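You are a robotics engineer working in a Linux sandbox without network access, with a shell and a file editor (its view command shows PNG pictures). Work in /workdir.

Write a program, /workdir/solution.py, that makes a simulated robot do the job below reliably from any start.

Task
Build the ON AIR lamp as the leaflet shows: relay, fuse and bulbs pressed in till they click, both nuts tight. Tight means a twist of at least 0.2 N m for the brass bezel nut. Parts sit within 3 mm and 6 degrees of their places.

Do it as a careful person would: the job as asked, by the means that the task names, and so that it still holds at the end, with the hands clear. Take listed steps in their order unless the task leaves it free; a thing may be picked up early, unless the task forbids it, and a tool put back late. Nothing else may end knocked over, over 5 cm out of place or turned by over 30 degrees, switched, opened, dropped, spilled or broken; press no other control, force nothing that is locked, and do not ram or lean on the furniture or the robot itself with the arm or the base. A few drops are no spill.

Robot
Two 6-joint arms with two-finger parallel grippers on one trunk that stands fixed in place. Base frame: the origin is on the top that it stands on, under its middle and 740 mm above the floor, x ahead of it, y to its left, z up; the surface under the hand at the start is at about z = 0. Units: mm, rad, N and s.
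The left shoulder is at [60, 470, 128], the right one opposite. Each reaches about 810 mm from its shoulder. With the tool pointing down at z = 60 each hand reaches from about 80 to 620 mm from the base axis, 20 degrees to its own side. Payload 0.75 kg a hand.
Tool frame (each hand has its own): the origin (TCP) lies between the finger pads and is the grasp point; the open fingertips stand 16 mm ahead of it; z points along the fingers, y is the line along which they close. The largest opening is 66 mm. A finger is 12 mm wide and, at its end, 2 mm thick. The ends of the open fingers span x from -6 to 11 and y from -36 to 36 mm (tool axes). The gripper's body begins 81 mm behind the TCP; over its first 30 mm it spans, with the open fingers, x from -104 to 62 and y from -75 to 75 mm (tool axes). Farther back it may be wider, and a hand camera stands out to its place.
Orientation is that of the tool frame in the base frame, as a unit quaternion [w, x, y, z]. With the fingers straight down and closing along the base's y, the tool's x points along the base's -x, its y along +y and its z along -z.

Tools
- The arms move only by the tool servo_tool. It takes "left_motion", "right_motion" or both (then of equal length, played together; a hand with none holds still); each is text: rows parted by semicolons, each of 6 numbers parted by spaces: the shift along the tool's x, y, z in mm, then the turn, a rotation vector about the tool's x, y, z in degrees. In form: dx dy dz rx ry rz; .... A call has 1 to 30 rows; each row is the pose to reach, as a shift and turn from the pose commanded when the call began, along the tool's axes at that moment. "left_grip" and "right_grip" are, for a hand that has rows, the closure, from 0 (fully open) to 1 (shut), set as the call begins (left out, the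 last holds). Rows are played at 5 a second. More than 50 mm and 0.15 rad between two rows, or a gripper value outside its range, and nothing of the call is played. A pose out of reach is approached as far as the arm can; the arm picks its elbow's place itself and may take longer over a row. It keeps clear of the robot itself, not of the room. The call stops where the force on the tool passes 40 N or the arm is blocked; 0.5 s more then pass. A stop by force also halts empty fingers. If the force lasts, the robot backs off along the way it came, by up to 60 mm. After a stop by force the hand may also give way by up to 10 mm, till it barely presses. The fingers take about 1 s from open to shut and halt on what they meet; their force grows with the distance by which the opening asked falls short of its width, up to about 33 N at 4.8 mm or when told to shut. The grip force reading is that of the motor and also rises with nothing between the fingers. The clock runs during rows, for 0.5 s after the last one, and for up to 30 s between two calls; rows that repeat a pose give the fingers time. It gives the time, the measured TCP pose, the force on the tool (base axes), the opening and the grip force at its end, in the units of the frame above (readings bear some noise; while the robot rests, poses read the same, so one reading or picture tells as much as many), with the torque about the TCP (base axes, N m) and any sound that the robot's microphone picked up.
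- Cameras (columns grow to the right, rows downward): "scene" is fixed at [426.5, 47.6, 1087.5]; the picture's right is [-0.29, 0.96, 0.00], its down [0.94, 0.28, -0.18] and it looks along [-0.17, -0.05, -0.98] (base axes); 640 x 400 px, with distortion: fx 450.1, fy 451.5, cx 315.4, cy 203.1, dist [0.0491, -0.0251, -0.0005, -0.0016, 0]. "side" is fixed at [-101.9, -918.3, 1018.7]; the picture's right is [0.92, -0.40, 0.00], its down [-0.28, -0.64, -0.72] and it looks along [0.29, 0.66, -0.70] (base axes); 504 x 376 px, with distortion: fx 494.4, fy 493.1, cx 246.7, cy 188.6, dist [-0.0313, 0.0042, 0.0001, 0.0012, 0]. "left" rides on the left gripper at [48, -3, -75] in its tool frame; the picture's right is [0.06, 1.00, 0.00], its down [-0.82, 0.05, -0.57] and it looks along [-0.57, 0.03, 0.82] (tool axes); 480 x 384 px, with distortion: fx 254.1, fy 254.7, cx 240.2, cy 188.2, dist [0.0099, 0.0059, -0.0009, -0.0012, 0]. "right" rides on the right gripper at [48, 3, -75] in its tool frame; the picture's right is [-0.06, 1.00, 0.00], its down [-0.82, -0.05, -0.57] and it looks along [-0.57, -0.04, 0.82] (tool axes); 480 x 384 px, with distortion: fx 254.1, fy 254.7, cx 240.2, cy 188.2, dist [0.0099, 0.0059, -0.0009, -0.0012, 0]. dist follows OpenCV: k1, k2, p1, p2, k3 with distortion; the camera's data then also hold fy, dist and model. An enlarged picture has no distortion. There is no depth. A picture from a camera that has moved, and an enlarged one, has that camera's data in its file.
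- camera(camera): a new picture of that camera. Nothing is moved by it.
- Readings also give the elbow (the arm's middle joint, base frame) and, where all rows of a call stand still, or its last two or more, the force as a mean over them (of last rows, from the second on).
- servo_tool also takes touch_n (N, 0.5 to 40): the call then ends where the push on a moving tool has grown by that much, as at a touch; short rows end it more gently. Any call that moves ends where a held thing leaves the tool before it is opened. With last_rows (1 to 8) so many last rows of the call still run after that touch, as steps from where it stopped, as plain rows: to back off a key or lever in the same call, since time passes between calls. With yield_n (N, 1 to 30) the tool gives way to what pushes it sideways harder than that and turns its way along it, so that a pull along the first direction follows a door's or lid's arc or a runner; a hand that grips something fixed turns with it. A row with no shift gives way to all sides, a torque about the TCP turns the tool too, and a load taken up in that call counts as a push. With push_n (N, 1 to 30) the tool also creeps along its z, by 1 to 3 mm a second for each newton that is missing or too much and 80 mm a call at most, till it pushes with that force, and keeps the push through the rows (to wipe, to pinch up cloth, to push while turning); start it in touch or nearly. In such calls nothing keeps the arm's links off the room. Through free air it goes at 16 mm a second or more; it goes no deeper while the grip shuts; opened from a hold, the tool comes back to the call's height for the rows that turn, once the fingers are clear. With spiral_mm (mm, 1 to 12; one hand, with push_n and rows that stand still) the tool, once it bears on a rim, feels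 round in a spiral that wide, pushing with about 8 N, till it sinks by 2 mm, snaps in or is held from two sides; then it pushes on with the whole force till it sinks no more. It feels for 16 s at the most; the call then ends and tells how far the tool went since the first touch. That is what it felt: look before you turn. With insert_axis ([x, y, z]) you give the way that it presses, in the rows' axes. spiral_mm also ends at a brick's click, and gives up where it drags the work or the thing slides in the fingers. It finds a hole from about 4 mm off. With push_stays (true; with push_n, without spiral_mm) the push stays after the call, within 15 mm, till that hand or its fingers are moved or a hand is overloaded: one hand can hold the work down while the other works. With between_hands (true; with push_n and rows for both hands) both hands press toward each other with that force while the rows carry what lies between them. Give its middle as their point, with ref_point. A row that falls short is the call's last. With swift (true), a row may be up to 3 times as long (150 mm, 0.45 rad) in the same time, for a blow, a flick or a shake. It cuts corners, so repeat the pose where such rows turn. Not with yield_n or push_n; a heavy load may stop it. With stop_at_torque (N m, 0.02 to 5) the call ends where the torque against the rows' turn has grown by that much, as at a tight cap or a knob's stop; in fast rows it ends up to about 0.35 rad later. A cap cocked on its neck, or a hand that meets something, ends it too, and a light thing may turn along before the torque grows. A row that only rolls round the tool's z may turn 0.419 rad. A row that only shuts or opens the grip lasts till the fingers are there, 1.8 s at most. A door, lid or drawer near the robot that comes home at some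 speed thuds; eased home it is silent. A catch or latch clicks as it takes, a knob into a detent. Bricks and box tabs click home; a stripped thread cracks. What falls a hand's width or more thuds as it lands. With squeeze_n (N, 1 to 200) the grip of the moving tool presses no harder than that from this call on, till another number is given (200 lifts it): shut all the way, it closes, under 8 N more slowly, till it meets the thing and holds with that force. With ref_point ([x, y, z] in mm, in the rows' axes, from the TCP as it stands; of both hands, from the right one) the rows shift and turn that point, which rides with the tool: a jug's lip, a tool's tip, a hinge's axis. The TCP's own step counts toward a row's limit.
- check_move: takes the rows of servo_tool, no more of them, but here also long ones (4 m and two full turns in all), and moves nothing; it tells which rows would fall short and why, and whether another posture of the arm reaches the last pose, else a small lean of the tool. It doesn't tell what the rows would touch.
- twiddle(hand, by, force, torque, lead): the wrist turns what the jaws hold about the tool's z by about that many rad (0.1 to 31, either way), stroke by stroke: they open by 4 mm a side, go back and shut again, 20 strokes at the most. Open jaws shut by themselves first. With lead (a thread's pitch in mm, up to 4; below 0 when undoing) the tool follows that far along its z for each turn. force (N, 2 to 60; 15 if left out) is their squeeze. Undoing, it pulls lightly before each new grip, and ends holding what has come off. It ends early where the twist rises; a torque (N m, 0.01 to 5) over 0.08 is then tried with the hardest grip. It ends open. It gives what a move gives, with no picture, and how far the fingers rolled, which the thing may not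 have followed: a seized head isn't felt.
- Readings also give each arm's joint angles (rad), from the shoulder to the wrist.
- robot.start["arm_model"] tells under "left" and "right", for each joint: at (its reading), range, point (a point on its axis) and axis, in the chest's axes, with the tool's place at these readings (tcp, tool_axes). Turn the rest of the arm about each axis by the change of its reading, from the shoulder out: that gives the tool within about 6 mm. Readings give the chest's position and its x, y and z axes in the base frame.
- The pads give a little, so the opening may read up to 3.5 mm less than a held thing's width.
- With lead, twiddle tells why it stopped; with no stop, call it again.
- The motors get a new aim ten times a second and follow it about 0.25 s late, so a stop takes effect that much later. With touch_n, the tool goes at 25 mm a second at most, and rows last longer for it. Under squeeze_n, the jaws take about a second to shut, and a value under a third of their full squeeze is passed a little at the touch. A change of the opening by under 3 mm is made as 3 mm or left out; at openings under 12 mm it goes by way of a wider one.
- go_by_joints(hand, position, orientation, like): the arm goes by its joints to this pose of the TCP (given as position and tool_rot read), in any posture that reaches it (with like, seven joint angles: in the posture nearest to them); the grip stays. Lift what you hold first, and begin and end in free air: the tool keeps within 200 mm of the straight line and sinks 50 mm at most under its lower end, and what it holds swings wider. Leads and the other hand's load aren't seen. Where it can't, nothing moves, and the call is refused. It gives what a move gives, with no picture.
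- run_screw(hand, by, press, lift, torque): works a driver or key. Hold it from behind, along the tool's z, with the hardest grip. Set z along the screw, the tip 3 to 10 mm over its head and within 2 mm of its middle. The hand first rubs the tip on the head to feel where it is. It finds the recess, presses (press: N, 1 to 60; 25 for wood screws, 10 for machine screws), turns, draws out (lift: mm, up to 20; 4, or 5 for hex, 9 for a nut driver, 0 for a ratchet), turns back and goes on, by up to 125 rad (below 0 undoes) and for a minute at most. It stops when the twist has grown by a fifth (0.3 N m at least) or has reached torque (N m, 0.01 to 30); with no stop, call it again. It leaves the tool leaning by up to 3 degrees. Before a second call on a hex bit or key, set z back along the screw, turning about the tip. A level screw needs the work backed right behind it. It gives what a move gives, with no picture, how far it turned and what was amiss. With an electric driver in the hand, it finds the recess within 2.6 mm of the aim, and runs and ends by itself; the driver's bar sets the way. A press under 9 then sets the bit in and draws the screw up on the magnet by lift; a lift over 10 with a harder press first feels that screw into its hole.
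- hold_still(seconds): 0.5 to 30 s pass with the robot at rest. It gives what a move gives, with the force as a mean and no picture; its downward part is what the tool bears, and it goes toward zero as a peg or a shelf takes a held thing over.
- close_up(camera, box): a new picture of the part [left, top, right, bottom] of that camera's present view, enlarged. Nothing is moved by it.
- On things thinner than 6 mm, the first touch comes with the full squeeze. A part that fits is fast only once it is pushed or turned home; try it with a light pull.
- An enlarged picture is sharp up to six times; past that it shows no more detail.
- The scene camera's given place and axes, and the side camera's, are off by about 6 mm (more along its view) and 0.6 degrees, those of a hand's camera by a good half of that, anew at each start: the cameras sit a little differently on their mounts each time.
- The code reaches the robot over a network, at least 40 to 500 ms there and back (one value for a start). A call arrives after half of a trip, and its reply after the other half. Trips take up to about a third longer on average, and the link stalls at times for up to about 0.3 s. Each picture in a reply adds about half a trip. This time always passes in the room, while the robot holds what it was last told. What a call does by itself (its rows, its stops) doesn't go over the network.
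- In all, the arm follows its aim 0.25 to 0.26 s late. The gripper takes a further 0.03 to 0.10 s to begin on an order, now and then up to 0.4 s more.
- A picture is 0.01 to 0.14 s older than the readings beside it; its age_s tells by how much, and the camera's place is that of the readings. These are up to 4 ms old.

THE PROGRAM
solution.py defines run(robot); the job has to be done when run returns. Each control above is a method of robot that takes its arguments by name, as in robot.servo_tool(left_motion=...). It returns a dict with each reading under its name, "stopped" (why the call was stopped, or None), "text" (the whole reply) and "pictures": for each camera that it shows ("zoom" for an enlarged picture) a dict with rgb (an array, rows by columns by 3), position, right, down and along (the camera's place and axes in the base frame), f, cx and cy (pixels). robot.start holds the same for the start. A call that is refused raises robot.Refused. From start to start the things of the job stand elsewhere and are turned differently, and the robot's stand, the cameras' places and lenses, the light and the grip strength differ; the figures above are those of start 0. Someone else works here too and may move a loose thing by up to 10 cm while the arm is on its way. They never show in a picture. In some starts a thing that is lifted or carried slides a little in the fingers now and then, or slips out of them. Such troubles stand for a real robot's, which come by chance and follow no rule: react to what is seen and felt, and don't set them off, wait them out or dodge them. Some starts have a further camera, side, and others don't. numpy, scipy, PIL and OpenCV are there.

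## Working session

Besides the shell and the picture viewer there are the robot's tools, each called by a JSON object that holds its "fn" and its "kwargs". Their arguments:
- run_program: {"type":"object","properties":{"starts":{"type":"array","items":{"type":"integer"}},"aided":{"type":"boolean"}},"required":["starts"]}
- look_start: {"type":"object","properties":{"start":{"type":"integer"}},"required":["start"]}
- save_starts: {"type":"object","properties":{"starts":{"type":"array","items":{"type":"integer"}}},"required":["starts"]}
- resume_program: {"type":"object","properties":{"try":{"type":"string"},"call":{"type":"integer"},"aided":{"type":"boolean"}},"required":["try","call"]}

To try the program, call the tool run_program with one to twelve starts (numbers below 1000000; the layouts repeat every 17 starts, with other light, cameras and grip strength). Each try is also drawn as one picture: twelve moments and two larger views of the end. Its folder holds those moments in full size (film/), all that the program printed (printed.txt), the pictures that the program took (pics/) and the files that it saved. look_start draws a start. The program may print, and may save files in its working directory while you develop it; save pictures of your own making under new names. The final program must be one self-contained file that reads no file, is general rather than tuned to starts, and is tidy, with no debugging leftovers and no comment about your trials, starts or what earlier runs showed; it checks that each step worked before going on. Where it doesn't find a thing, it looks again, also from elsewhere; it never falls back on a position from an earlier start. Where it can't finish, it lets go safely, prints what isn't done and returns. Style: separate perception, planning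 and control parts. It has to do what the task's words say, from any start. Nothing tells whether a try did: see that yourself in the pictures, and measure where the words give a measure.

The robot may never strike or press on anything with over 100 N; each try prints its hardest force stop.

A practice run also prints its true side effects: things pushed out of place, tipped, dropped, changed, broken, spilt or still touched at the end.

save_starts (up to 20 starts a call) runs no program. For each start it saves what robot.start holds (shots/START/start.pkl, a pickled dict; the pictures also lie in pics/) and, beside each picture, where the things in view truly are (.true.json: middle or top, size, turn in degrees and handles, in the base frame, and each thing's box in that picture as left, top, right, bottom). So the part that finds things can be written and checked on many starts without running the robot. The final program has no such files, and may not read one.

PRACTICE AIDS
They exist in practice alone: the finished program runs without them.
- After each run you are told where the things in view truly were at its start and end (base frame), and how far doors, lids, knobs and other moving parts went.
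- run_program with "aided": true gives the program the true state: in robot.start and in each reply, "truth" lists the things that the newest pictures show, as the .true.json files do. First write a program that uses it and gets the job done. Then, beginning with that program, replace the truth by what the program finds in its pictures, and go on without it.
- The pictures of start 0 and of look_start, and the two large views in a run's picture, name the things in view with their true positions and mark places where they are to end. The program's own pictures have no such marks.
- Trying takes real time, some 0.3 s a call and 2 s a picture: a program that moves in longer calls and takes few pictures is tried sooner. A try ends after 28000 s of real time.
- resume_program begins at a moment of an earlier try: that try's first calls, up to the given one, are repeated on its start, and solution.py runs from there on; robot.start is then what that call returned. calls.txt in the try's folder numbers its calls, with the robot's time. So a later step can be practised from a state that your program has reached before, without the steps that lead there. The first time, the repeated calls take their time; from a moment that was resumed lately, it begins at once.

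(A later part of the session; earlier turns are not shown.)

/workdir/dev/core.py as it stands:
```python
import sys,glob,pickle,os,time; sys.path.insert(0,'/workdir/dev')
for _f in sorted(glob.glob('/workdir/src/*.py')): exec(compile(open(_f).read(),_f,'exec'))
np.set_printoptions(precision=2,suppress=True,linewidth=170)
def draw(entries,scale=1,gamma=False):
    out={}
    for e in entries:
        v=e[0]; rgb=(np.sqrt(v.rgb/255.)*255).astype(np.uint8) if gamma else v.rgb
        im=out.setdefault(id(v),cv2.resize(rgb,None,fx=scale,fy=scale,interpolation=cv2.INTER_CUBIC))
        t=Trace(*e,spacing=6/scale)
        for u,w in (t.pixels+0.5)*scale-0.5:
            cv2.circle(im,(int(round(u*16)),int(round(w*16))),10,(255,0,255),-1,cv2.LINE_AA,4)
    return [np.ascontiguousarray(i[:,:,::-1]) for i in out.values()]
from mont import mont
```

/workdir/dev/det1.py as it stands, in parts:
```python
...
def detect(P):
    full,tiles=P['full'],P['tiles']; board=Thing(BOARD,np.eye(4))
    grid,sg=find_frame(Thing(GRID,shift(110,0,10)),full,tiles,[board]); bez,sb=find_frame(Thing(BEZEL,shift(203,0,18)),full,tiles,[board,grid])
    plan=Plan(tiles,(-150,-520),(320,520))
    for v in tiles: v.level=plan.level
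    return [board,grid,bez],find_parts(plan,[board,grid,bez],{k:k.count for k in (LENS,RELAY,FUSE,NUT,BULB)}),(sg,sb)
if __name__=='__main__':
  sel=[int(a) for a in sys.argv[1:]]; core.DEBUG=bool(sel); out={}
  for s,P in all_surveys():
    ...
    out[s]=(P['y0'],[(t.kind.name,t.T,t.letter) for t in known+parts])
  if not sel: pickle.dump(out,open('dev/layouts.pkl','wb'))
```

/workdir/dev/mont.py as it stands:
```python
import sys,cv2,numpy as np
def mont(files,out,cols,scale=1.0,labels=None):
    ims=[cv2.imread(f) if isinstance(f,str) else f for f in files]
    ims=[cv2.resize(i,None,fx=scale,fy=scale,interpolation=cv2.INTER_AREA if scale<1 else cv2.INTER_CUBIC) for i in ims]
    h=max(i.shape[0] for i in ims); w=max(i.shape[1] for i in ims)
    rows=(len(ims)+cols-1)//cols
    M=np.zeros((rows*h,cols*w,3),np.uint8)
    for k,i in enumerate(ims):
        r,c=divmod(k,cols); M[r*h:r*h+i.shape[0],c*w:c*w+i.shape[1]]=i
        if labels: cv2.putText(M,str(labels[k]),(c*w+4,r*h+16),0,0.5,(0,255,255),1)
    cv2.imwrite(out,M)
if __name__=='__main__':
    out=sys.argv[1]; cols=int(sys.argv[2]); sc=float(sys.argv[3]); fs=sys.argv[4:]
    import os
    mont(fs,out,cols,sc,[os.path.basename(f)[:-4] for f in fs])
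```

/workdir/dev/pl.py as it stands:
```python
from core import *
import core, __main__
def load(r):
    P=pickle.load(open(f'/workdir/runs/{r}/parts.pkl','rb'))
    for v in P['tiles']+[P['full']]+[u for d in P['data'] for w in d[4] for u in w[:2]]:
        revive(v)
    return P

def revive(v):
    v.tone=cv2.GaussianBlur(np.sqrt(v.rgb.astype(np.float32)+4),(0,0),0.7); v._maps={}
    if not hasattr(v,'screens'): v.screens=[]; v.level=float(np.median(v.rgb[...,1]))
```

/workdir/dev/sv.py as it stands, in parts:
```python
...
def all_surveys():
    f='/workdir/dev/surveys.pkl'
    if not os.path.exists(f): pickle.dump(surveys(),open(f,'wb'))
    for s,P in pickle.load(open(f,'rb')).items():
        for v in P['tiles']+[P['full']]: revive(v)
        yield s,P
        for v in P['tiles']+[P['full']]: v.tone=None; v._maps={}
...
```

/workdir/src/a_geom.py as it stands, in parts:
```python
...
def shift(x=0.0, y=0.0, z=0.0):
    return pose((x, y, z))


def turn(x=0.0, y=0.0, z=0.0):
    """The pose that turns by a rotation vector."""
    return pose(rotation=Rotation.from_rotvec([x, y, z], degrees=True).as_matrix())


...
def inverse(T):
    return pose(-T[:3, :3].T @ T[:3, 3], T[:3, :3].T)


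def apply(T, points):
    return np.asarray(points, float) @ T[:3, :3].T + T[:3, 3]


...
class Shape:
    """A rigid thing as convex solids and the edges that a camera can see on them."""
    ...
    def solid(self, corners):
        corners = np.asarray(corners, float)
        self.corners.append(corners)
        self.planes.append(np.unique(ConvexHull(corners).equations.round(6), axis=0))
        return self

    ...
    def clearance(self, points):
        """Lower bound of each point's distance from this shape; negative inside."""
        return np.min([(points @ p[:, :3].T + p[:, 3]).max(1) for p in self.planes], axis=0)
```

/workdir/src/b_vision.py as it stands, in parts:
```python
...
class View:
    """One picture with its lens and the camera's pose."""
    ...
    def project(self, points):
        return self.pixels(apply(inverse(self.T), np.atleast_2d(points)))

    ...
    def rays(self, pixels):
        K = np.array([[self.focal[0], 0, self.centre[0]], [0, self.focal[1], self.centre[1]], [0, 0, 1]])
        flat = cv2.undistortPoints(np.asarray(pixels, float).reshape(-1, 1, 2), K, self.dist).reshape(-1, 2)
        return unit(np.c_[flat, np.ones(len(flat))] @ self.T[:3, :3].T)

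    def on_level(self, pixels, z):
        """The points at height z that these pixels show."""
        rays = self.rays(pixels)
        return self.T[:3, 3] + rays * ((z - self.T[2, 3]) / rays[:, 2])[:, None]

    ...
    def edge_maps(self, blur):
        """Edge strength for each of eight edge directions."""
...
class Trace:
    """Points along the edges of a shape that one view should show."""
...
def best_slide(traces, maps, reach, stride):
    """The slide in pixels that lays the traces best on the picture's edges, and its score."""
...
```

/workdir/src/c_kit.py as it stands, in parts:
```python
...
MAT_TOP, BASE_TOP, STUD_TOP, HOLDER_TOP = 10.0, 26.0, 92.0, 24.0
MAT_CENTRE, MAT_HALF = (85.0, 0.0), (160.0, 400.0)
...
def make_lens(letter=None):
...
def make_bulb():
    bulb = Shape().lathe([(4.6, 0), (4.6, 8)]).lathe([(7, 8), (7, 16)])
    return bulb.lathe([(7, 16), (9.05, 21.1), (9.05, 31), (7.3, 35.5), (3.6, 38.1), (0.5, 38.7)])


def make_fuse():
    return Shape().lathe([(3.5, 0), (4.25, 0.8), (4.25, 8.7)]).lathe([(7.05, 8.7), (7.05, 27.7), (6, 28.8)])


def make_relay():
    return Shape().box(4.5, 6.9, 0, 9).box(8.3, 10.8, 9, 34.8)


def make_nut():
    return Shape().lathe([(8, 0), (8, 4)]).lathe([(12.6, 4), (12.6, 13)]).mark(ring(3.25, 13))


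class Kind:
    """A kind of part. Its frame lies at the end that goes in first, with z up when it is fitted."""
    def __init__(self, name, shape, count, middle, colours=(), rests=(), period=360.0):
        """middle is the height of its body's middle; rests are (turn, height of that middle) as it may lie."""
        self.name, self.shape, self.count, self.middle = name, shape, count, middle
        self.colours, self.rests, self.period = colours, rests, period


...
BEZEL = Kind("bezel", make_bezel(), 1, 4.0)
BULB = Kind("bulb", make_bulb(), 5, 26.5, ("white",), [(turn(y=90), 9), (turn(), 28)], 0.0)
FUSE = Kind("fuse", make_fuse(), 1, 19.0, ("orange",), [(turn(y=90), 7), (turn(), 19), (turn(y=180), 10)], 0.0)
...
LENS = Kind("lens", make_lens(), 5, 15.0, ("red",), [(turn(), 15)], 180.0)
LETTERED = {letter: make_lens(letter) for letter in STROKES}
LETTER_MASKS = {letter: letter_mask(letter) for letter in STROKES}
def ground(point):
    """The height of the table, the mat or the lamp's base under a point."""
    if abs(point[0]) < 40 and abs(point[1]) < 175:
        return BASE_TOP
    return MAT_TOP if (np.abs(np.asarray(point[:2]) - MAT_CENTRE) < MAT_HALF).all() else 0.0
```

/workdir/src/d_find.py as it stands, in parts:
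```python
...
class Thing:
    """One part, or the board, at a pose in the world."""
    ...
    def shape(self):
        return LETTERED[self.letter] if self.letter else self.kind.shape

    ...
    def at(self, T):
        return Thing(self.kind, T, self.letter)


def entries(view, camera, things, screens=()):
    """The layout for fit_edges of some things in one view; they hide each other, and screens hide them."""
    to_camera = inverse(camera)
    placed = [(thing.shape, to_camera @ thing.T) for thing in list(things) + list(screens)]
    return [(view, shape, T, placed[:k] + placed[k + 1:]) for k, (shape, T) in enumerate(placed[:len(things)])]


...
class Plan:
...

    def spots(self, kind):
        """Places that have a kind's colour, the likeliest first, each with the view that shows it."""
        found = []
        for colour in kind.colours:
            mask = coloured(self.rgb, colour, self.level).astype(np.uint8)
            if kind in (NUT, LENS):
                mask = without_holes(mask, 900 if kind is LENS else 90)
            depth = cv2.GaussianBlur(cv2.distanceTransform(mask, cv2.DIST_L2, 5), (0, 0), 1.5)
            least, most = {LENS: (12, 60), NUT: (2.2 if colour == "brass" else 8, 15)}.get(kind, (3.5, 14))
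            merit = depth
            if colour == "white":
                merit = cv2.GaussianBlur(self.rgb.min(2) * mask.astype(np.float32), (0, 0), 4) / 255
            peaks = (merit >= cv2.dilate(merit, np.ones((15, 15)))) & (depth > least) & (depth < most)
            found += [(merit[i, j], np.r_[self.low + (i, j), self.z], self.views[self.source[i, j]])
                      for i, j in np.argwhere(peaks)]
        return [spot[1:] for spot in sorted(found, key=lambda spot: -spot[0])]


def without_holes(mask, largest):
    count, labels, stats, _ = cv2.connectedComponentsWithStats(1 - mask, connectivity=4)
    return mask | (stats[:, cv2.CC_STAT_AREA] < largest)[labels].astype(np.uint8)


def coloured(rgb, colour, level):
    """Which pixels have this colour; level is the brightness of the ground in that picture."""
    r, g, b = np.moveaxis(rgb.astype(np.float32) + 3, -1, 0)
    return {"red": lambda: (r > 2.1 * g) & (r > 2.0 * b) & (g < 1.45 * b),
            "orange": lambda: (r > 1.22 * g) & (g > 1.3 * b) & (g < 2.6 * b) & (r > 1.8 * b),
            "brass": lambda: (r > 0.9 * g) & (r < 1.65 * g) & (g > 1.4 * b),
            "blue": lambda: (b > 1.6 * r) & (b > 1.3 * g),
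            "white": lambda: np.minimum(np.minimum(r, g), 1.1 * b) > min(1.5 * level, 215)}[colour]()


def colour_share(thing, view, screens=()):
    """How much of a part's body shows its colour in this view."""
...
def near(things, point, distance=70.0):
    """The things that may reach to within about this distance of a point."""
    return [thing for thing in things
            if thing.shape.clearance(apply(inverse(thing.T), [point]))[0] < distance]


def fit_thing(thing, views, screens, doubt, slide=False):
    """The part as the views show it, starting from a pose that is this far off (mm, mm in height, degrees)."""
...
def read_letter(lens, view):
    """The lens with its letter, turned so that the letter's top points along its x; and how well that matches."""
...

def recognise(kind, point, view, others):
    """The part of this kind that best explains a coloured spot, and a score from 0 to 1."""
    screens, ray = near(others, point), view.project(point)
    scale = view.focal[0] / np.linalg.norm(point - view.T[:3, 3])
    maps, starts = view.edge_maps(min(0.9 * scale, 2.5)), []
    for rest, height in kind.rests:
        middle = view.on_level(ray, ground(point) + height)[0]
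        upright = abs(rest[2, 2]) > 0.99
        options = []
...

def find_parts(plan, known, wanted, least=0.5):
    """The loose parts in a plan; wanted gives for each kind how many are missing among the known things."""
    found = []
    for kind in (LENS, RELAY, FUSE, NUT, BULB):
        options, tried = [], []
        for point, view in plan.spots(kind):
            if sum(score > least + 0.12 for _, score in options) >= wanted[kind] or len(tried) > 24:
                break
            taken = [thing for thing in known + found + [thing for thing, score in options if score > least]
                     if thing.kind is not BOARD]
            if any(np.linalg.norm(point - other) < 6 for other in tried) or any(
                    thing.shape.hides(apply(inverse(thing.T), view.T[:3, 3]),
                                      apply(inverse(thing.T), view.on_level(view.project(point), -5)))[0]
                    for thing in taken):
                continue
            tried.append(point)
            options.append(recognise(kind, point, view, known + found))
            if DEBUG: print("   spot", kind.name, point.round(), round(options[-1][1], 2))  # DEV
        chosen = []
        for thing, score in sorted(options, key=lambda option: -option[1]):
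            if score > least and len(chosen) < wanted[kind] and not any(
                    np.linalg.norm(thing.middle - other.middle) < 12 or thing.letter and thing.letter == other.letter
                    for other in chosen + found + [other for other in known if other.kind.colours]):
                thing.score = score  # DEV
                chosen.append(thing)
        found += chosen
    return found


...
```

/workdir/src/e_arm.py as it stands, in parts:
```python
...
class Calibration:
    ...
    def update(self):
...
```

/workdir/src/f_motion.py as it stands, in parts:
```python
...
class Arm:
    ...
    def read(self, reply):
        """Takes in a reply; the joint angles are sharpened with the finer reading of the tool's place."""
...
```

View /workdir/view/a.png

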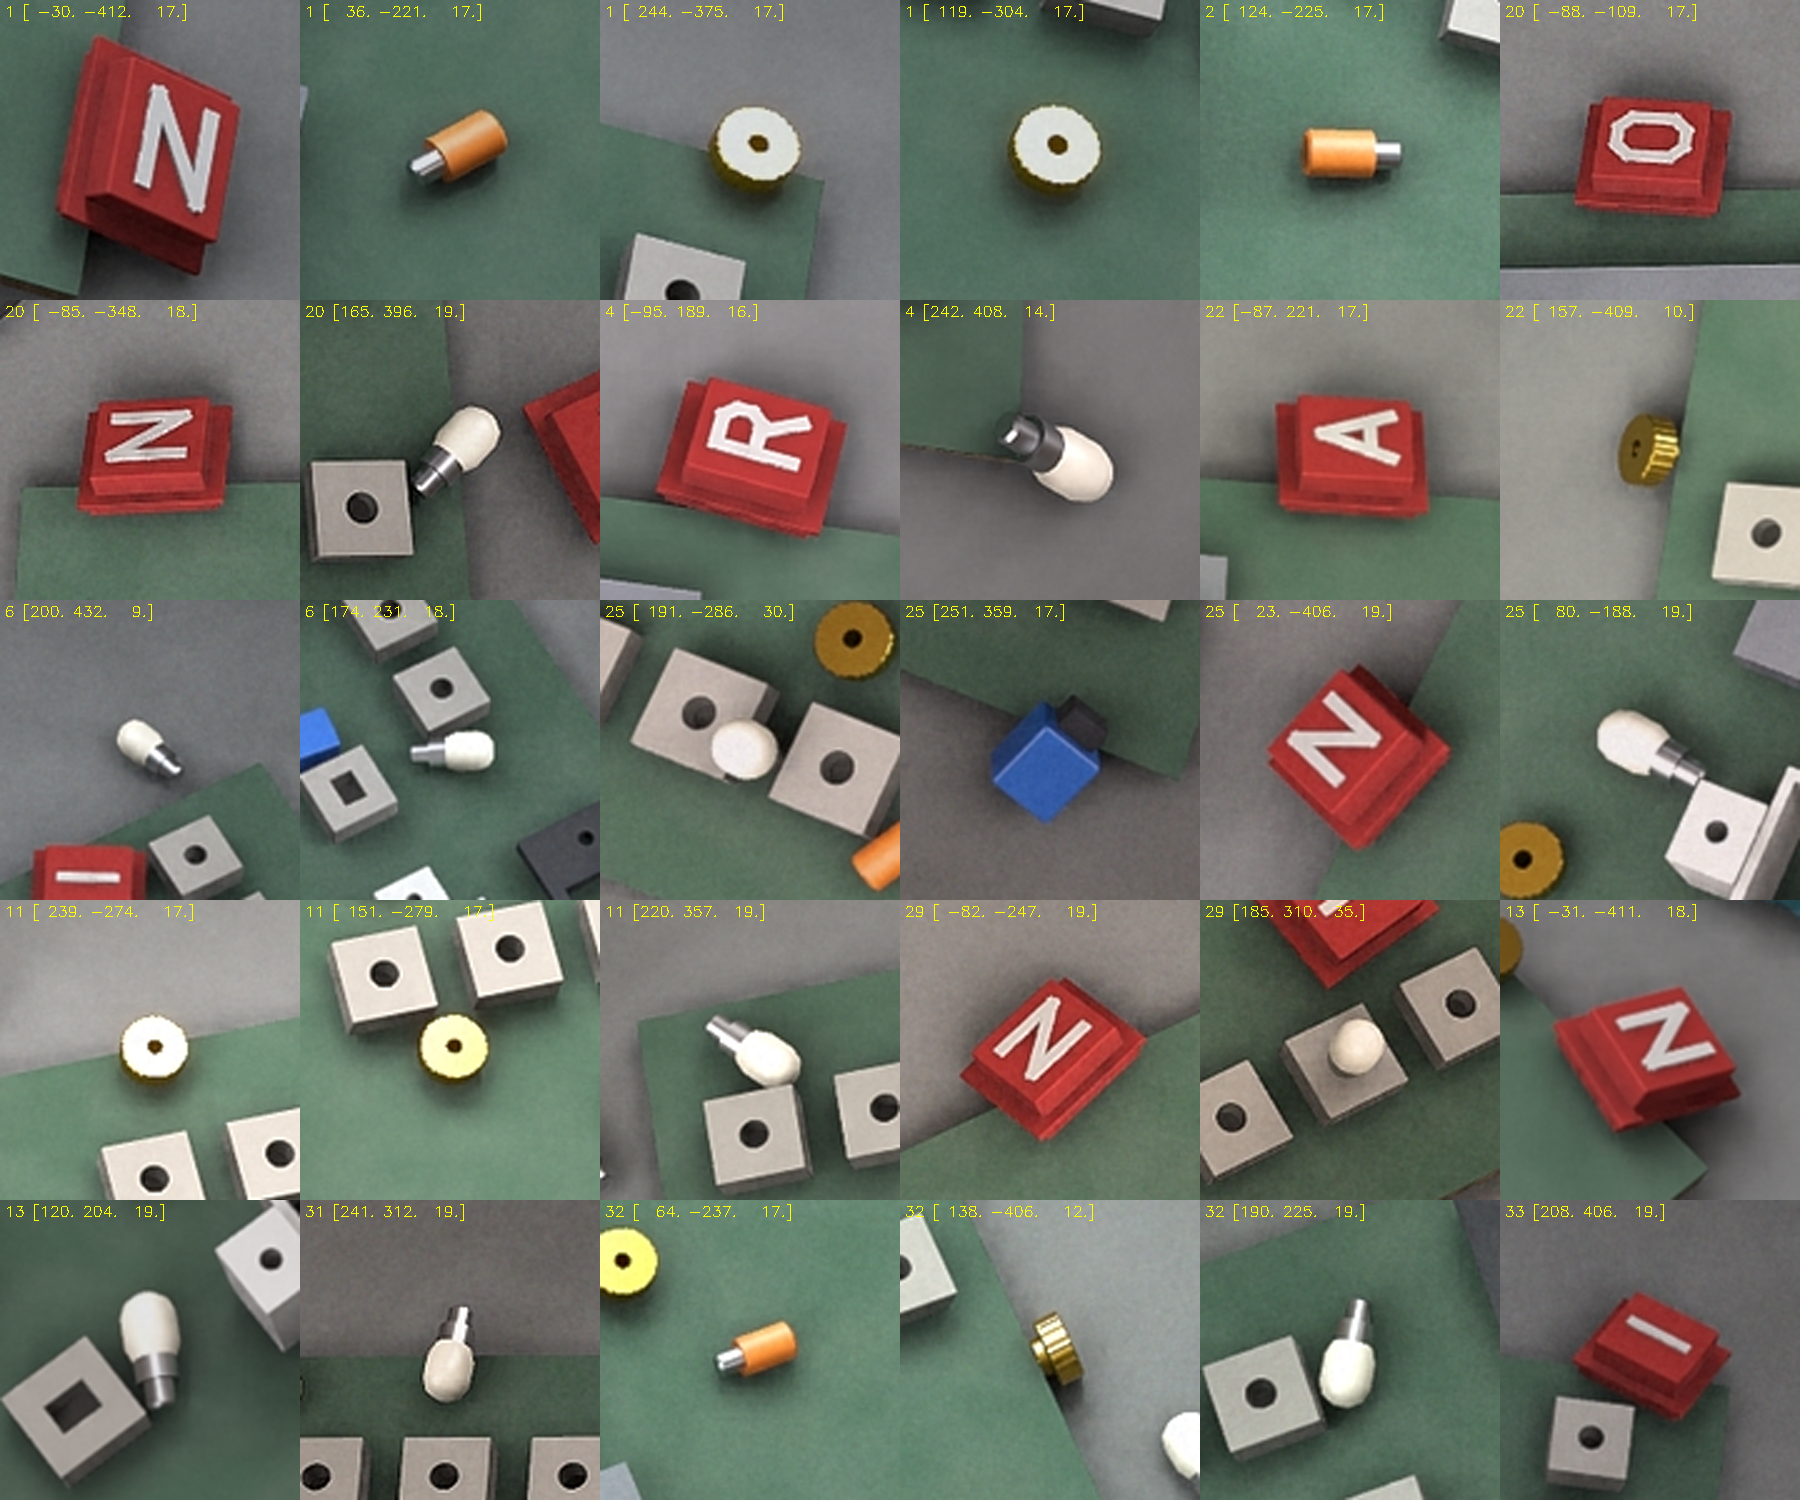

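```bash
cd /workdir; python - <<'E'
s=open('src/d_find.py').read()
old=s[s.index('    def spots(self, kind):'):s.index('def without_holes')]
new='''    def spots(self, kind):
        """Places that have a kind's colour, the likeliest first, each with the view that shows it."""
        found = []
        for colour in kind.colours:
            mask = cv2.morphologyEx(coloured(self.rgb, colour, self.level).astype(np.uint8), cv2.MORPH_CLOSE,
                                    np.ones((1, 1) if colour == "white" else (4, 4), np.uint8))
            if kind in (NUT, LENS):
                mask = without_holes(mask, 900 if kind is LENS else 90)
            depth = cv2.GaussianBlur(cv2.distanceTransform(mask, cv2.DIST_L2, 5), (0, 0), 1.5)
            least, most = {LENS: (10, 60), NUT: (2.2 if colour == "brass" else 9, 14)}.get(kind, (3.5, 14))
            merit = depth if colour != "white" else depth / 20
            if kind is BULB:
                bright = np.sqrt(self.rgb.min(2).astype(np.float32))
                merit = cv2.GaussianBlur(bright, (0, 0), 4) - 0.5 * cv2.GaussianBlur(bright, (0, 0), 12)
            peaks = (merit >= cv2.dilate(merit, np.ones((15, 15)))) & (depth > least) & (depth < most)
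            found += [(merit[i, j], np.r_[self.low + (i, j), self.z], self.views[self.source[i, j]])
                      for i, j in np.argwhere(peaks)]
        return [spot[1:] for spot in sorted(found, key=lambda spot: -spot[0])]


'''
s=s.replace(old,new)
old=s[s.index('def recognise('):s.index('def find_parts')]
new='''def rest_poses(kind, point):
    """How a part may lie near a point: (turn, height of its middle, how likely)."""
    rests = [(rest, ground(point) + height, odds) for rest, height, odds in kind.rests]
    slopes = [np.eye(4)]
    outward = np.asarray(point[:2]) - MAT_CENTRE
    for k in np.flatnonzero(np.abs(np.abs(outward) - MAT_HALF) < 25):
        slopes.append(turn(*np.cross(UP, np.eye(3)[k]) * np.sign(outward[k]) * (14 if kind is LENS else 25)))
    for slope, (rest, height, odds) in itertools.product(slopes, rests):
        if slope is not slopes[0]:
            height += MAT_TOP / 2 - ground(point)
        upright = abs(rest[2, 2]) > 0.99
        yaws = np.arange(0, max(kind.period, 1) if upright else 360, 12.0)
        yield [slope @ turn(z=yaw) @ rest for yaw in yaws], height, odds


def judge(thing, fit, view, screens):
    """How well a fitted part agrees with a view, from 0 to 1."""
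    share = colour_share(thing, view, view.screens + screens)
    return fit.support * min(share / (0.35 if thing.kind is LENS else 0.75), 1) * fit.count / (fit.count + 8)


def recognise(kind, point, view, others):
    """The part of this kind that best explains a coloured spot, and a score from 0 to 1."""
    screens, ray = near(others, point), view.project(point)
    scale = view.focal[0] / np.linalg.norm(point - view.T[:3, 3])
    maps, best = view.edge_maps(min(0.9 * scale, 2.5)), (None, 0.0)
    for turns, height, odds in rest_poses(kind, point):
        middle, options = view.on_level(ray, height)[0], []
        for T in turns:
            thing = Thing(kind, shift(*middle) @ T @ shift(z=-kind.middle))
            trace = Trace(*entries(view, view.T, [thing], view.screens)[0], spacing=max(2.5, scale))
            if len(trace) > 10:
                slide, score = best_slide([trace], maps, (9 if kind is LENS else 6) * scale, 1 + (scale > 2))
                options.append((score, thing.at(shift(*(view.on_level(ray + slide, height)[0] - middle)) @ thing.T)))
        for _, start in sorted(options, key=lambda option: -option[0])[:3]:
            thing, fit = fit_thing(start, [view], screens, (2.0, 2.5, 12.0))
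            match = 1.0
            if kind is LENS:
                thing, match = read_letter(thing, view)
                thing, fit = fit_thing(thing, [view], screens, (1.5, 2.5, 8.0))
                thing, match = read_letter(thing, view)
            score = judge(thing, fit, view, screens) * min(match / 0.8, 1) * odds
            if score > best[1]:
                best = (thing, score)
    return best


'''
s=s.replace(old,new)
open('src/d_find.py','w').write(s)
s=open('src/c_kit.py').read()
old=s[s.index('BULB = Kind'):s.index('LETTERED =')]
new='''BULB = Kind("bulb", make_bulb(), 5, 26.5, ("white",), [(turn(y=90), 9, 1), (turn(), 28, 0.85)], 0.0)
FUSE = Kind("fuse", make_fuse(), 1, 19.0, ("orange",),
            [(turn(y=90), 7, 1), (turn(), 19, 0.85), (turn(y=180), 10, 0.85)], 0.0)
RELAY = Kind("relay", make_relay(), 1, 22.0, ("blue",),
             [(turn(y=90), 8.5, 1), (turn(x=90), 11, 1), (turn(), 22, 0.85), (turn(y=180), 13, 0.9)], 180.0)
NUT = Kind("nut", make_nut(), 2, 8.5, ("brass", "white"),
           [(turn(), 8.5, 1), (turn(y=180), 4.5, 0.95), (turn(y=80), 11, 0.9), (turn(y=40), 8, 0.9)], 0.0)
LENS = Kind("lens", make_lens(), 5, 15.0, ("red",), [(turn(), 15, 1)], 180.0)
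'''
s=s.replace(old,new).replace("rests are (turn, height of that middle) as it may lie","rests are (turn, that middle's height, odds) as it may lie")
open('src/c_kit.py','w').write(s)
E
(python dev/det1.py 1 2 20 4 22 6 > /tmp/o1; ) & python dev/det1.py 25 11 29 13 32 33 31 > /tmp/o2; wait; grep -v spot /tmp/o1 /tmp/o2 -h
```

```text
1 14 1.00 0.98 O97[e4] I94 R91 A90 N84 r93 f65 n90 n89 b85 b84 b82[e4][t71/90] b82 b79 11s
2 14 0.99 0.98 R96 A96 O92 N92 I82 r84 f78 n89 n87 b85 b81 b80 b78 b76 9s
20 14 1.00 0.97 I95 R95[e6] A94 N90 O88 r87 f81 n88 n87 b88 b86 b83 b80[e11] b80 10s
4 14 1.00 0.95 A96 I93 N91 O89 R83 r92 f87 n91 n89 b86 b81 b80 b77 b72 11s
22 14 1.00 0.95 N95[e5] O93 I93[e8] R88 A84 r87 f75 n84 n76[e4] b82 b82 b80 b78 b78 10s
6 14 0.99 0.99 N95 I94 O94[e5] R94 A86 r88 f71 n85 n83 b80 b79 b76 b67[e18][t66/90] b55[e86] 14s
25 14 0.99 0.97 A91 I90 O89[e8] R88 N79 r87 f80 n87 n87 b87 b77 b76 b74[e22][t93/0] b74[e39][t94/0] 15s
11 14 1.00 1.00 N95 A93 R92 I90[e4] O89[e7] r89 f59 n88 n84 b88 b81 b81 b78 b76 10s
29 14 1.00 0.99 A93 I92 R91 O89 N86[e4] r88 f85 n89 n87 b85[e6] b79 b79 b77 b68[e24] 11s
13 14 0.99 0.98 R93 A92 O88 N83 I83 r87 f75 n86 n85 b81 b79[e6] b79 b78 b58[e19] 15s
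31 14 1.00 0.99 A96 N95[e5] O92 I92 R89 r91 f83[e6] n88 n85 b85 b81[e6] b80 b77 b65 10s
32 14 1.00 0.99 A96 I96 O92 R90 N89 r90 f67 n84 n77 b86 b83 b82 b73 b63 10s
33 14 1.00 0.98 N94[e5] A92 R92 O92 I85[e4] r87 f75[e8] n84 n83 b81 b81 b81 b80[e5] b66 7s
```

```bash
cd /workdir; cat > dev/det3.py <<'E'
from det1 import *
sel=[int(a) for a in sys.argv[2:]]; kinds=sys.argv[1].split(',')
ims=[];lab=[]
for s,P in all_surveys():
    if s not in sel: continue
    known,parts,_=detect(P)
    for th in parts:
        if th.kind.name not in kinds: continue
        c=th.middle
        v=max(P['tiles'],key=lambda v:np.minimum(v.project(c)[0],v.size-v.project(c)[0]).min())
        im=draw(entries(v,v.T,[th],known),3)[0]
        u,r=(3*v.project(c)[0]).astype(int); im=cv2.copyMakeBorder(im,150,150,150,150,0)[r+30:r+270,u+30:u+270]
        ims.append(im); lab.append(f'{s} {th.score:.2f} c{colour_share(th,v):.2f} {c.round()}')
mont(ims,'view/a.png',6,1,lab)
E
python dev/det3.py bulb,fuse 6 25 29 13 11
```

```text
(no output)
```

View /workdir/view/a.png

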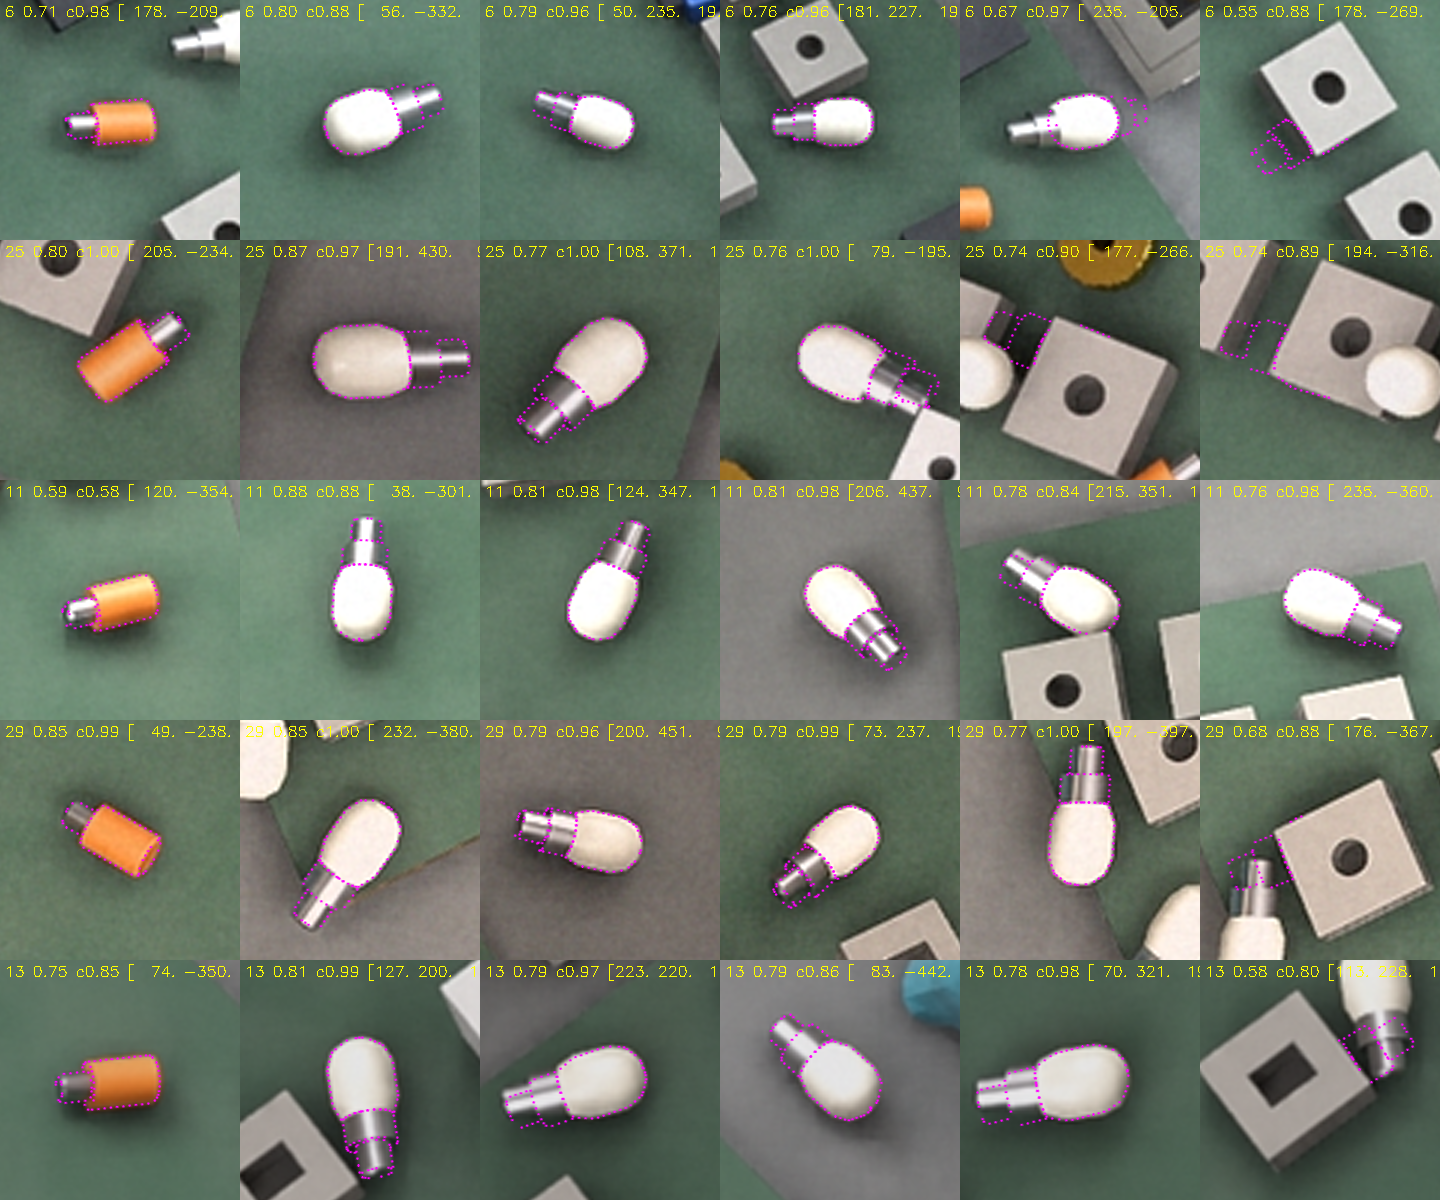

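```bash
cd /workdir; python - <<'E'
s=open('src/d_find.py').read()
s=s.replace('''            least, most = {LENS: (10, 60), NUT: (2.2 if colour == "brass" else 9, 14)}.get(kind, (3.5, 14))''',
'''            least, most = {LENS: (10, 60), NUT: (2.2 if colour == "brass" else 9, 14)}.get(kind, (3.5, 1e4))''')
s=s.replace('''    share = colour_share(thing, view, view.screens + screens)
    return fit.support''','''    if any(other.shape.clearance(apply(inverse(other.T), [thing.middle]))[0] < 2 for other in screens):
        return 0.0
    share = colour_share(thing, view, view.screens + screens)
    return fit.support''')
s=s.replace('''        for _, start in sorted(options, key=lambda option: -option[0])[:3]:
            thing, fit''','''        peaks = [option for k, option in enumerate(options)
                 if option[0] >= max(options[k - 1][0], options[(k + 1) % len(options)][0])]
        for _, start in sorted(peaks, key=lambda option: -option[0])[:4]:
            thing, fit''')
s=s.replace('''"orange": lambda: (r > 1.22 * g) & (g > 1.3 * b) & (g < 2.6 * b) & (r > 1.8 * b),''','''"orange": lambda: ((r > 1.22 * g) | (r > 250)) & (g > 1.3 * b) & (g < 2.7 * b) & (r > 1.7 * b),''')
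open('src/d_find.py','w').write(s)
s=open('dev/det1.py').read()
s=s.replace("sel=[int(a) for a in sys.argv[1:]]; core.DEBUG=bool(sel)","sel=[int(a) for a in sys.argv[1:]]; core.DEBUG=len(sel)==1")
s=s.replace("  if not sel: pickle.dump(out,open('dev/layouts.pkl','wb'))","  f='dev/layouts.pkl'; old=pickle.load(open(f,'rb')); old.update(out); pickle.dump(old,open(f,'wb'))")
open('dev/det1.py','w').write(s)
E
export OMP_NUM_THREADS=1; (python dev/det1.py 17 1 2 20 4 22 6 7 9 > /tmp/o1; ) & python dev/det1.py 25 27 11 29 13 32 33 31 > /tmp/o2; wait; grep -v spot /tmp/o1 /tmp/o2 -h
```

```text
17 14 0.94 0.99 O97 R95 N94 I93 A90 r79 f77 n87 n84 b84 b83 b82[e7] b79 b77 7s
1 14 1.00 0.98 O97[e4] I94 R91 A90 N84 r93 f76 n90 n89 b85 b84 b82[e4][t71/90] b82 b79 12s
2 14 0.99 0.98 R96 A95[e6] N92 O92 I82 r83 f83 n89 n87 b85 b81 b78 b76 b71 8s
20 14 1.00 0.97 I95 R95[e6] A94 N90 O88 r86 f81 n88 n87 b86 b86 b83 b80[e11] b80 7s
4 14 1.00 0.95 A96 I93 N91 O89 R83 r92 f82 n91 n89 b86 b81 b80 b77 b71 8s
22 14 1.00 0.95 N95[e5] O93 I93 R88 A80 r87 f65 n84 n75[t20/44] b82 b82 b80 b78 b78 8s
6 14 0.99 0.99 I94 N94 O94[e5] R94 A86 r86 f71 n85 n83 b78 b76 b74 b74 b64 9s
7 14 0.99 1.00 A97 I95 O94 N94 R94 r79 f81 n88 n87 b86 b81 b81 b80 b80[e5] 8s
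9 14 1.00 0.99 N96[e5] I92 R92 A91 O89 r89 f75[e8] n85 n83 b82 b80 b77 b76 b76 6s
25 14 0.99 0.97 I90 A90 O89[e8] R88 N79 r87 f74 n87 n87 b84 b82 b77 b70 b56 11s
27 14 0.93 0.99 N94[e5] A93 O90 I90 R89[e6] r88 f75 n80 n79 b84 b82 b81 b76 b72 7s
11 14 1.00 1.00 N95 A93 R92 I90[e4] O89[e7] r89 f71 n88 n84 b88 b81 b81 b77 b74[e5] 10s
29 14 1.00 0.99 A93 I91 R91 O89 N86[e4] r88 f85 n89 n87 b82 b79 b79 b77 b59[e5] 9s
13 14 0.99 0.98 R93 A91 O88 I83 N69 r85 f78 n86 n85 b81 b76[e7] b76 b74 b66 6s
31 14 1.00 0.99 A96 N95[e5] O92 I92 R89 r91 f83[e6] n88 n85 b85 b81[e6] b80 b77 b65 8s
32 14 1.00 0.99 A96 I95 O92 R90 N89 r90 f73 n84 n69 b86 b83 b80 b73 b63 9s
33 14 1.00 0.98 N94[e5] A92 O92 R92 I85[e4] r86 f75[e8] n84 n83 b81 b81 b80[e5] b79 b66 6s
```

```bash
cd /workdir; python - <<'E'
import sys; sys.path.insert(0,'dev')
from sv import *
first=True
for s,P in all_surveys():
    if first:
        for t in P['truth']: print({k:v for k,v in t.items() if k not in('box','boxes')})
        first=False
    print(s,P['y0'],P['full'].T[:3,3].round(),[t['name'] for t in P['truth'] if not any(k in t['name'] for k in ('lens','bulb','fuse','relay','nut','grid','bezel'))])
E
```

```text
{'name': 'white reflector grid', 'centre': [370.0, -65.0, 32.0], 'size': [340.0, 58.0, 43.0], 'yaw': -90.0, 'tilt': 0, 'foot_top_z': [10.0, 53.0]}
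{'name': 'red letter lens', 'centre': [263.0, -352.0, 21.0], 'size': [47.0, 55.0, 22.0], 'yaw': -14.0, 'tilt': 0, 'foot_top_z': [10.0, 32.0]}
{'name': 'red letter lens', 'centre': [165.0, -181.0, 16.0], 'size': [47.0, 55.0, 21.0], 'yaw': -85.0, 'tilt': 14, 'foot_top_z': [-1.0, 34.0]}
{'name': 'red letter lens', 'centre': [257.0, 288.0, 21.0], 'size': [47.0, 55.0, 21.0], 'yaw': 73.0, 'tilt': 0, 'foot_top_z': [10.0, 31.0]}
{'name': 'red letter lens', 'centre': [370.0, 227.0, 21.0], 'size': [47.0, 55.0, 21.0], 'yaw': 77.0, 'tilt': 0, 'foot_top_z': [10.0, 31.0]}
{'name': 'red letter lens', 'centre': [153.0, 124.0, 11.0], 'size': [47.0, 55.0, 22.0], 'yaw': -88.0, 'tilt': 0, 'foot_top_z': [0.0, 22.0]}
{'name': 'black lamp bezel', 'centre': [463.0, -65.0, 22.0], 'size': [344.0, 58.0, 8.0], 'yaw': -90.0, 'tilt': 0, 'foot_top_z': [18.0, 26.0]}
{'name': 'blue tally relay', 'centre': [415.0, 353.0, 13.0], 'size': [22.0, 17.0, 35.0], 'yaw': -59.0, 'tilt': 90, 'foot_top_z': [0.0, 26.0]}
{'name': 'orange fuse carrier', 'centre': [365.0, -278.0, 17.0], 'size': [14.0, 14.0, 29.0], 'yaw': 142.0, 'tilt': 90, 'foot_top_z': [9.0, 25.0]}
{'name': 'push-in bulb', 'centre': [341.0, 374.0, 9.0], 'size': [18.0, 18.0, 39.0], 'yaw': -149.0, 'tilt': 90, 'foot_top_z': [0.0, 18.0]}
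{'name': 'push-in bulb', 'centre': [348.0, 319.0, 19.0], 'size': [18.0, 18.0, 39.0], 'yaw': -147.0, 'tilt': 90, 'foot_top_z': [8.0, 30.0]}
{'name': 'push-in bulb', 'centre': [496.0, 319.0, 19.0], 'size': [18.0, 18.0, 39.0], 'yaw': -119.0, 'tilt': 90, 'foot_top_z': [8.0, 30.0]}
{'name': 'push-in bulb', 'centre': [455.0, -298.0, 18.0], 'size': [18.0, 18.0, 39.0], 'yaw': 68.0, 'tilt': 82, 'foot_top_z': [5.0, 32.0]}
{'name': 'push-in bulb', 'centre': [475.0, -396.0, 19.0], 'size': [18.0, 18.0, 39.0], 'yaw': 175.0, 'tilt': 90, 'foot_top_z': [8.0, 30.0]}
{'name': 'brass bezel nut', 'centre': [371.0, -442.0, 17.0], 'size': [26.0, 26.0, 13.0], 'yaw': -18.0, 'tilt': 0, 'foot_top_z': [10.0, 23.0]}
{'name': 'brass bezel nut', 'centre': [492.0, -332.0, 17.0], 'size': [26.0, 26.0, 13.0], 'yaw': 176.0, 'tilt': 0, 'foot_top_z': [10.0, 23.0]}
17 -65.0 [ 189.  102. 1441.] []
1 35.0 [-401.  -99. 1091.] []
2 -65.0 [-191.  -53. 1158.] []
20 35.0 [ 386.    3. 1450.] []
4 35.0 [ 338.   60. 1056.] []
22 35.0 [ 394.   24. 1418.] []
6 35.0 [-182. -260. 1111.] []
7 35.0 [ 316.  240. 1092.] []
25 35.0 [ 246.  110. 1101.] []
9 35.0 [ 226.   92. 1488.] []
27 35.0 [ 156.   24. 1521.] []
11 35.0 [-352.   99. 1455.] []
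29 35.0 [ 417. -175. 1421.] []
13 35.0 [-240.  251. 1081.] []
31 35.0 [-498.  -53. 1410.] []
32 35.0 [-223.  109. 1131.] []
33 -65.0 [  62. -185. 1122.] []
```

```bash
cd /workdir; python - <<'E'
import sys,json; sys.path.insert(0,'dev')
from core import *
j=json.load(open('start0/pics/000_side.json')); j['rgb']=cv2.imread('start0/pics/000_side.png')[:,:,::-1]
v=View(j); b=v.on_level([[398,293]],0)[0]; print(b-[260,-65,0])
r=v.rays([[474,150]])[0]; p=v.T[:3,3]+r*(b[1]-v.T[1,3])/r[1]; print(p-[260,-65,0])
r=v.rays([[338,72]])[0]; p=v.T[:3,3]+r*(-130-b[1]-v.T[1,3])/r[1]; print(p-[260,-65,0])
S=pickle.load(open(glob.glob('shots/*/start.pkl')[0],'rb'))
print(S.keys()); print(S['arm_model']['left'])
E
```

```text
[ 250.82 -374.99    0.  ]
[ 311.21 -374.99  432.22]
[516.19 374.99 138.64]
dict_keys(['stopped', 'text', 'time_s', 'left_position', 'left_tool_rot', 'left_wrist_force', 'left_ft_torque', 'left_grip_width', 'left_grasp_force', 'left_joint angles', 'left_elbow', 'right_position', 'right_tool_rot', 'right_wrist_force', 'right_ft_torque', 'right_grip_width', 'right_grasp_force', 'right_joint angles', 'right_elbow', 'chest position', 'chest axes', 'pictures', 'arm_model'])
{'at': [0.88541, 0.17802, 0.0, 1.24285, -0.00192, 1.73573, 0.88226], 'range': [[-3.05433, 3.05433], [-1.81514, 1.22173], [0.0, 0.0], [0.03491, 3.10669], [-3.05433, 3.05433], [-1.8326, 2.19911], [-3.05433, 3.05433]], 'point': [[60.0, 470.0, -48.0], [60.0, 470.0, 0.0], [60.0, 470.0, 0.0], [130.7, 383.5, 284.7], [255.9, 230.4, 314.6], [318.5, 153.8, 329.6], [317.6, 155.2, 224.8]], 'axis': [[0.0, 0.0, -1.0], [0.7742, 0.6329, 0.0], [0.0, 0.0, 0.0], [0.7742, 0.6329, 0.0], [-0.6258, 0.7655, -0.1494], [0.774, 0.6331, 0.0019], [0.0081, -0.0128, 0.9999]], 'slides': [False, False, False, False, False, False, False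], 'tcp': [316.9, 156.4, 129.8], 'tool_axes': [[-1.0, 0.0022, 0.0073], [0.0023, 0.9999, 0.0128], [-0.0073, 0.0128, -0.9999]]}
```

```bash
cd /workdir; ls shots shots/*/pics | head -30; python - <<'E'
import sys,json; sys.path.insert(0,'dev')
from core import *
ims=[]
for f in sorted(glob.glob('shots/*/start.pkl')):
    S=pickle.load(open(f,'rb'))
    if 'side' in S['pictures']:
        s=int(f.split('/')[1]); y0=-65 if s%17 in (0,2,16) else 35
        v=View(S['pictures']['side']); v.T=shift(-260,-y0,0)@v.T
        L=Shape().solid([(x+dx,y,z) for x,z in ((262,0),(262+150,260)) for dx in (0,3) for y in (-212,212)])
        im=cv2.resize(v.rgb[:,:,::-1],None,fx=1.5,fy=1.5)
        for p in v.project(L.corners[0]): cv2.circle(im,tuple((p*1.5).astype(int)),3,(0,0,255),-1)
        ims.append(im)
    if len(ims)==4: break
mont(ims,'view/a.png',2)
E
```

```text
shots:
0
1
10
11
12
13
14
15
16
2
3
4
5
6
7
8
9

shots/0/pics:
000_left.json
000_left.png
000_left.true.json
000_right.json
000_right.png
000_right.true.json
000_scene.json
000_scene.png
000_scene.true.json
000_side.json
```

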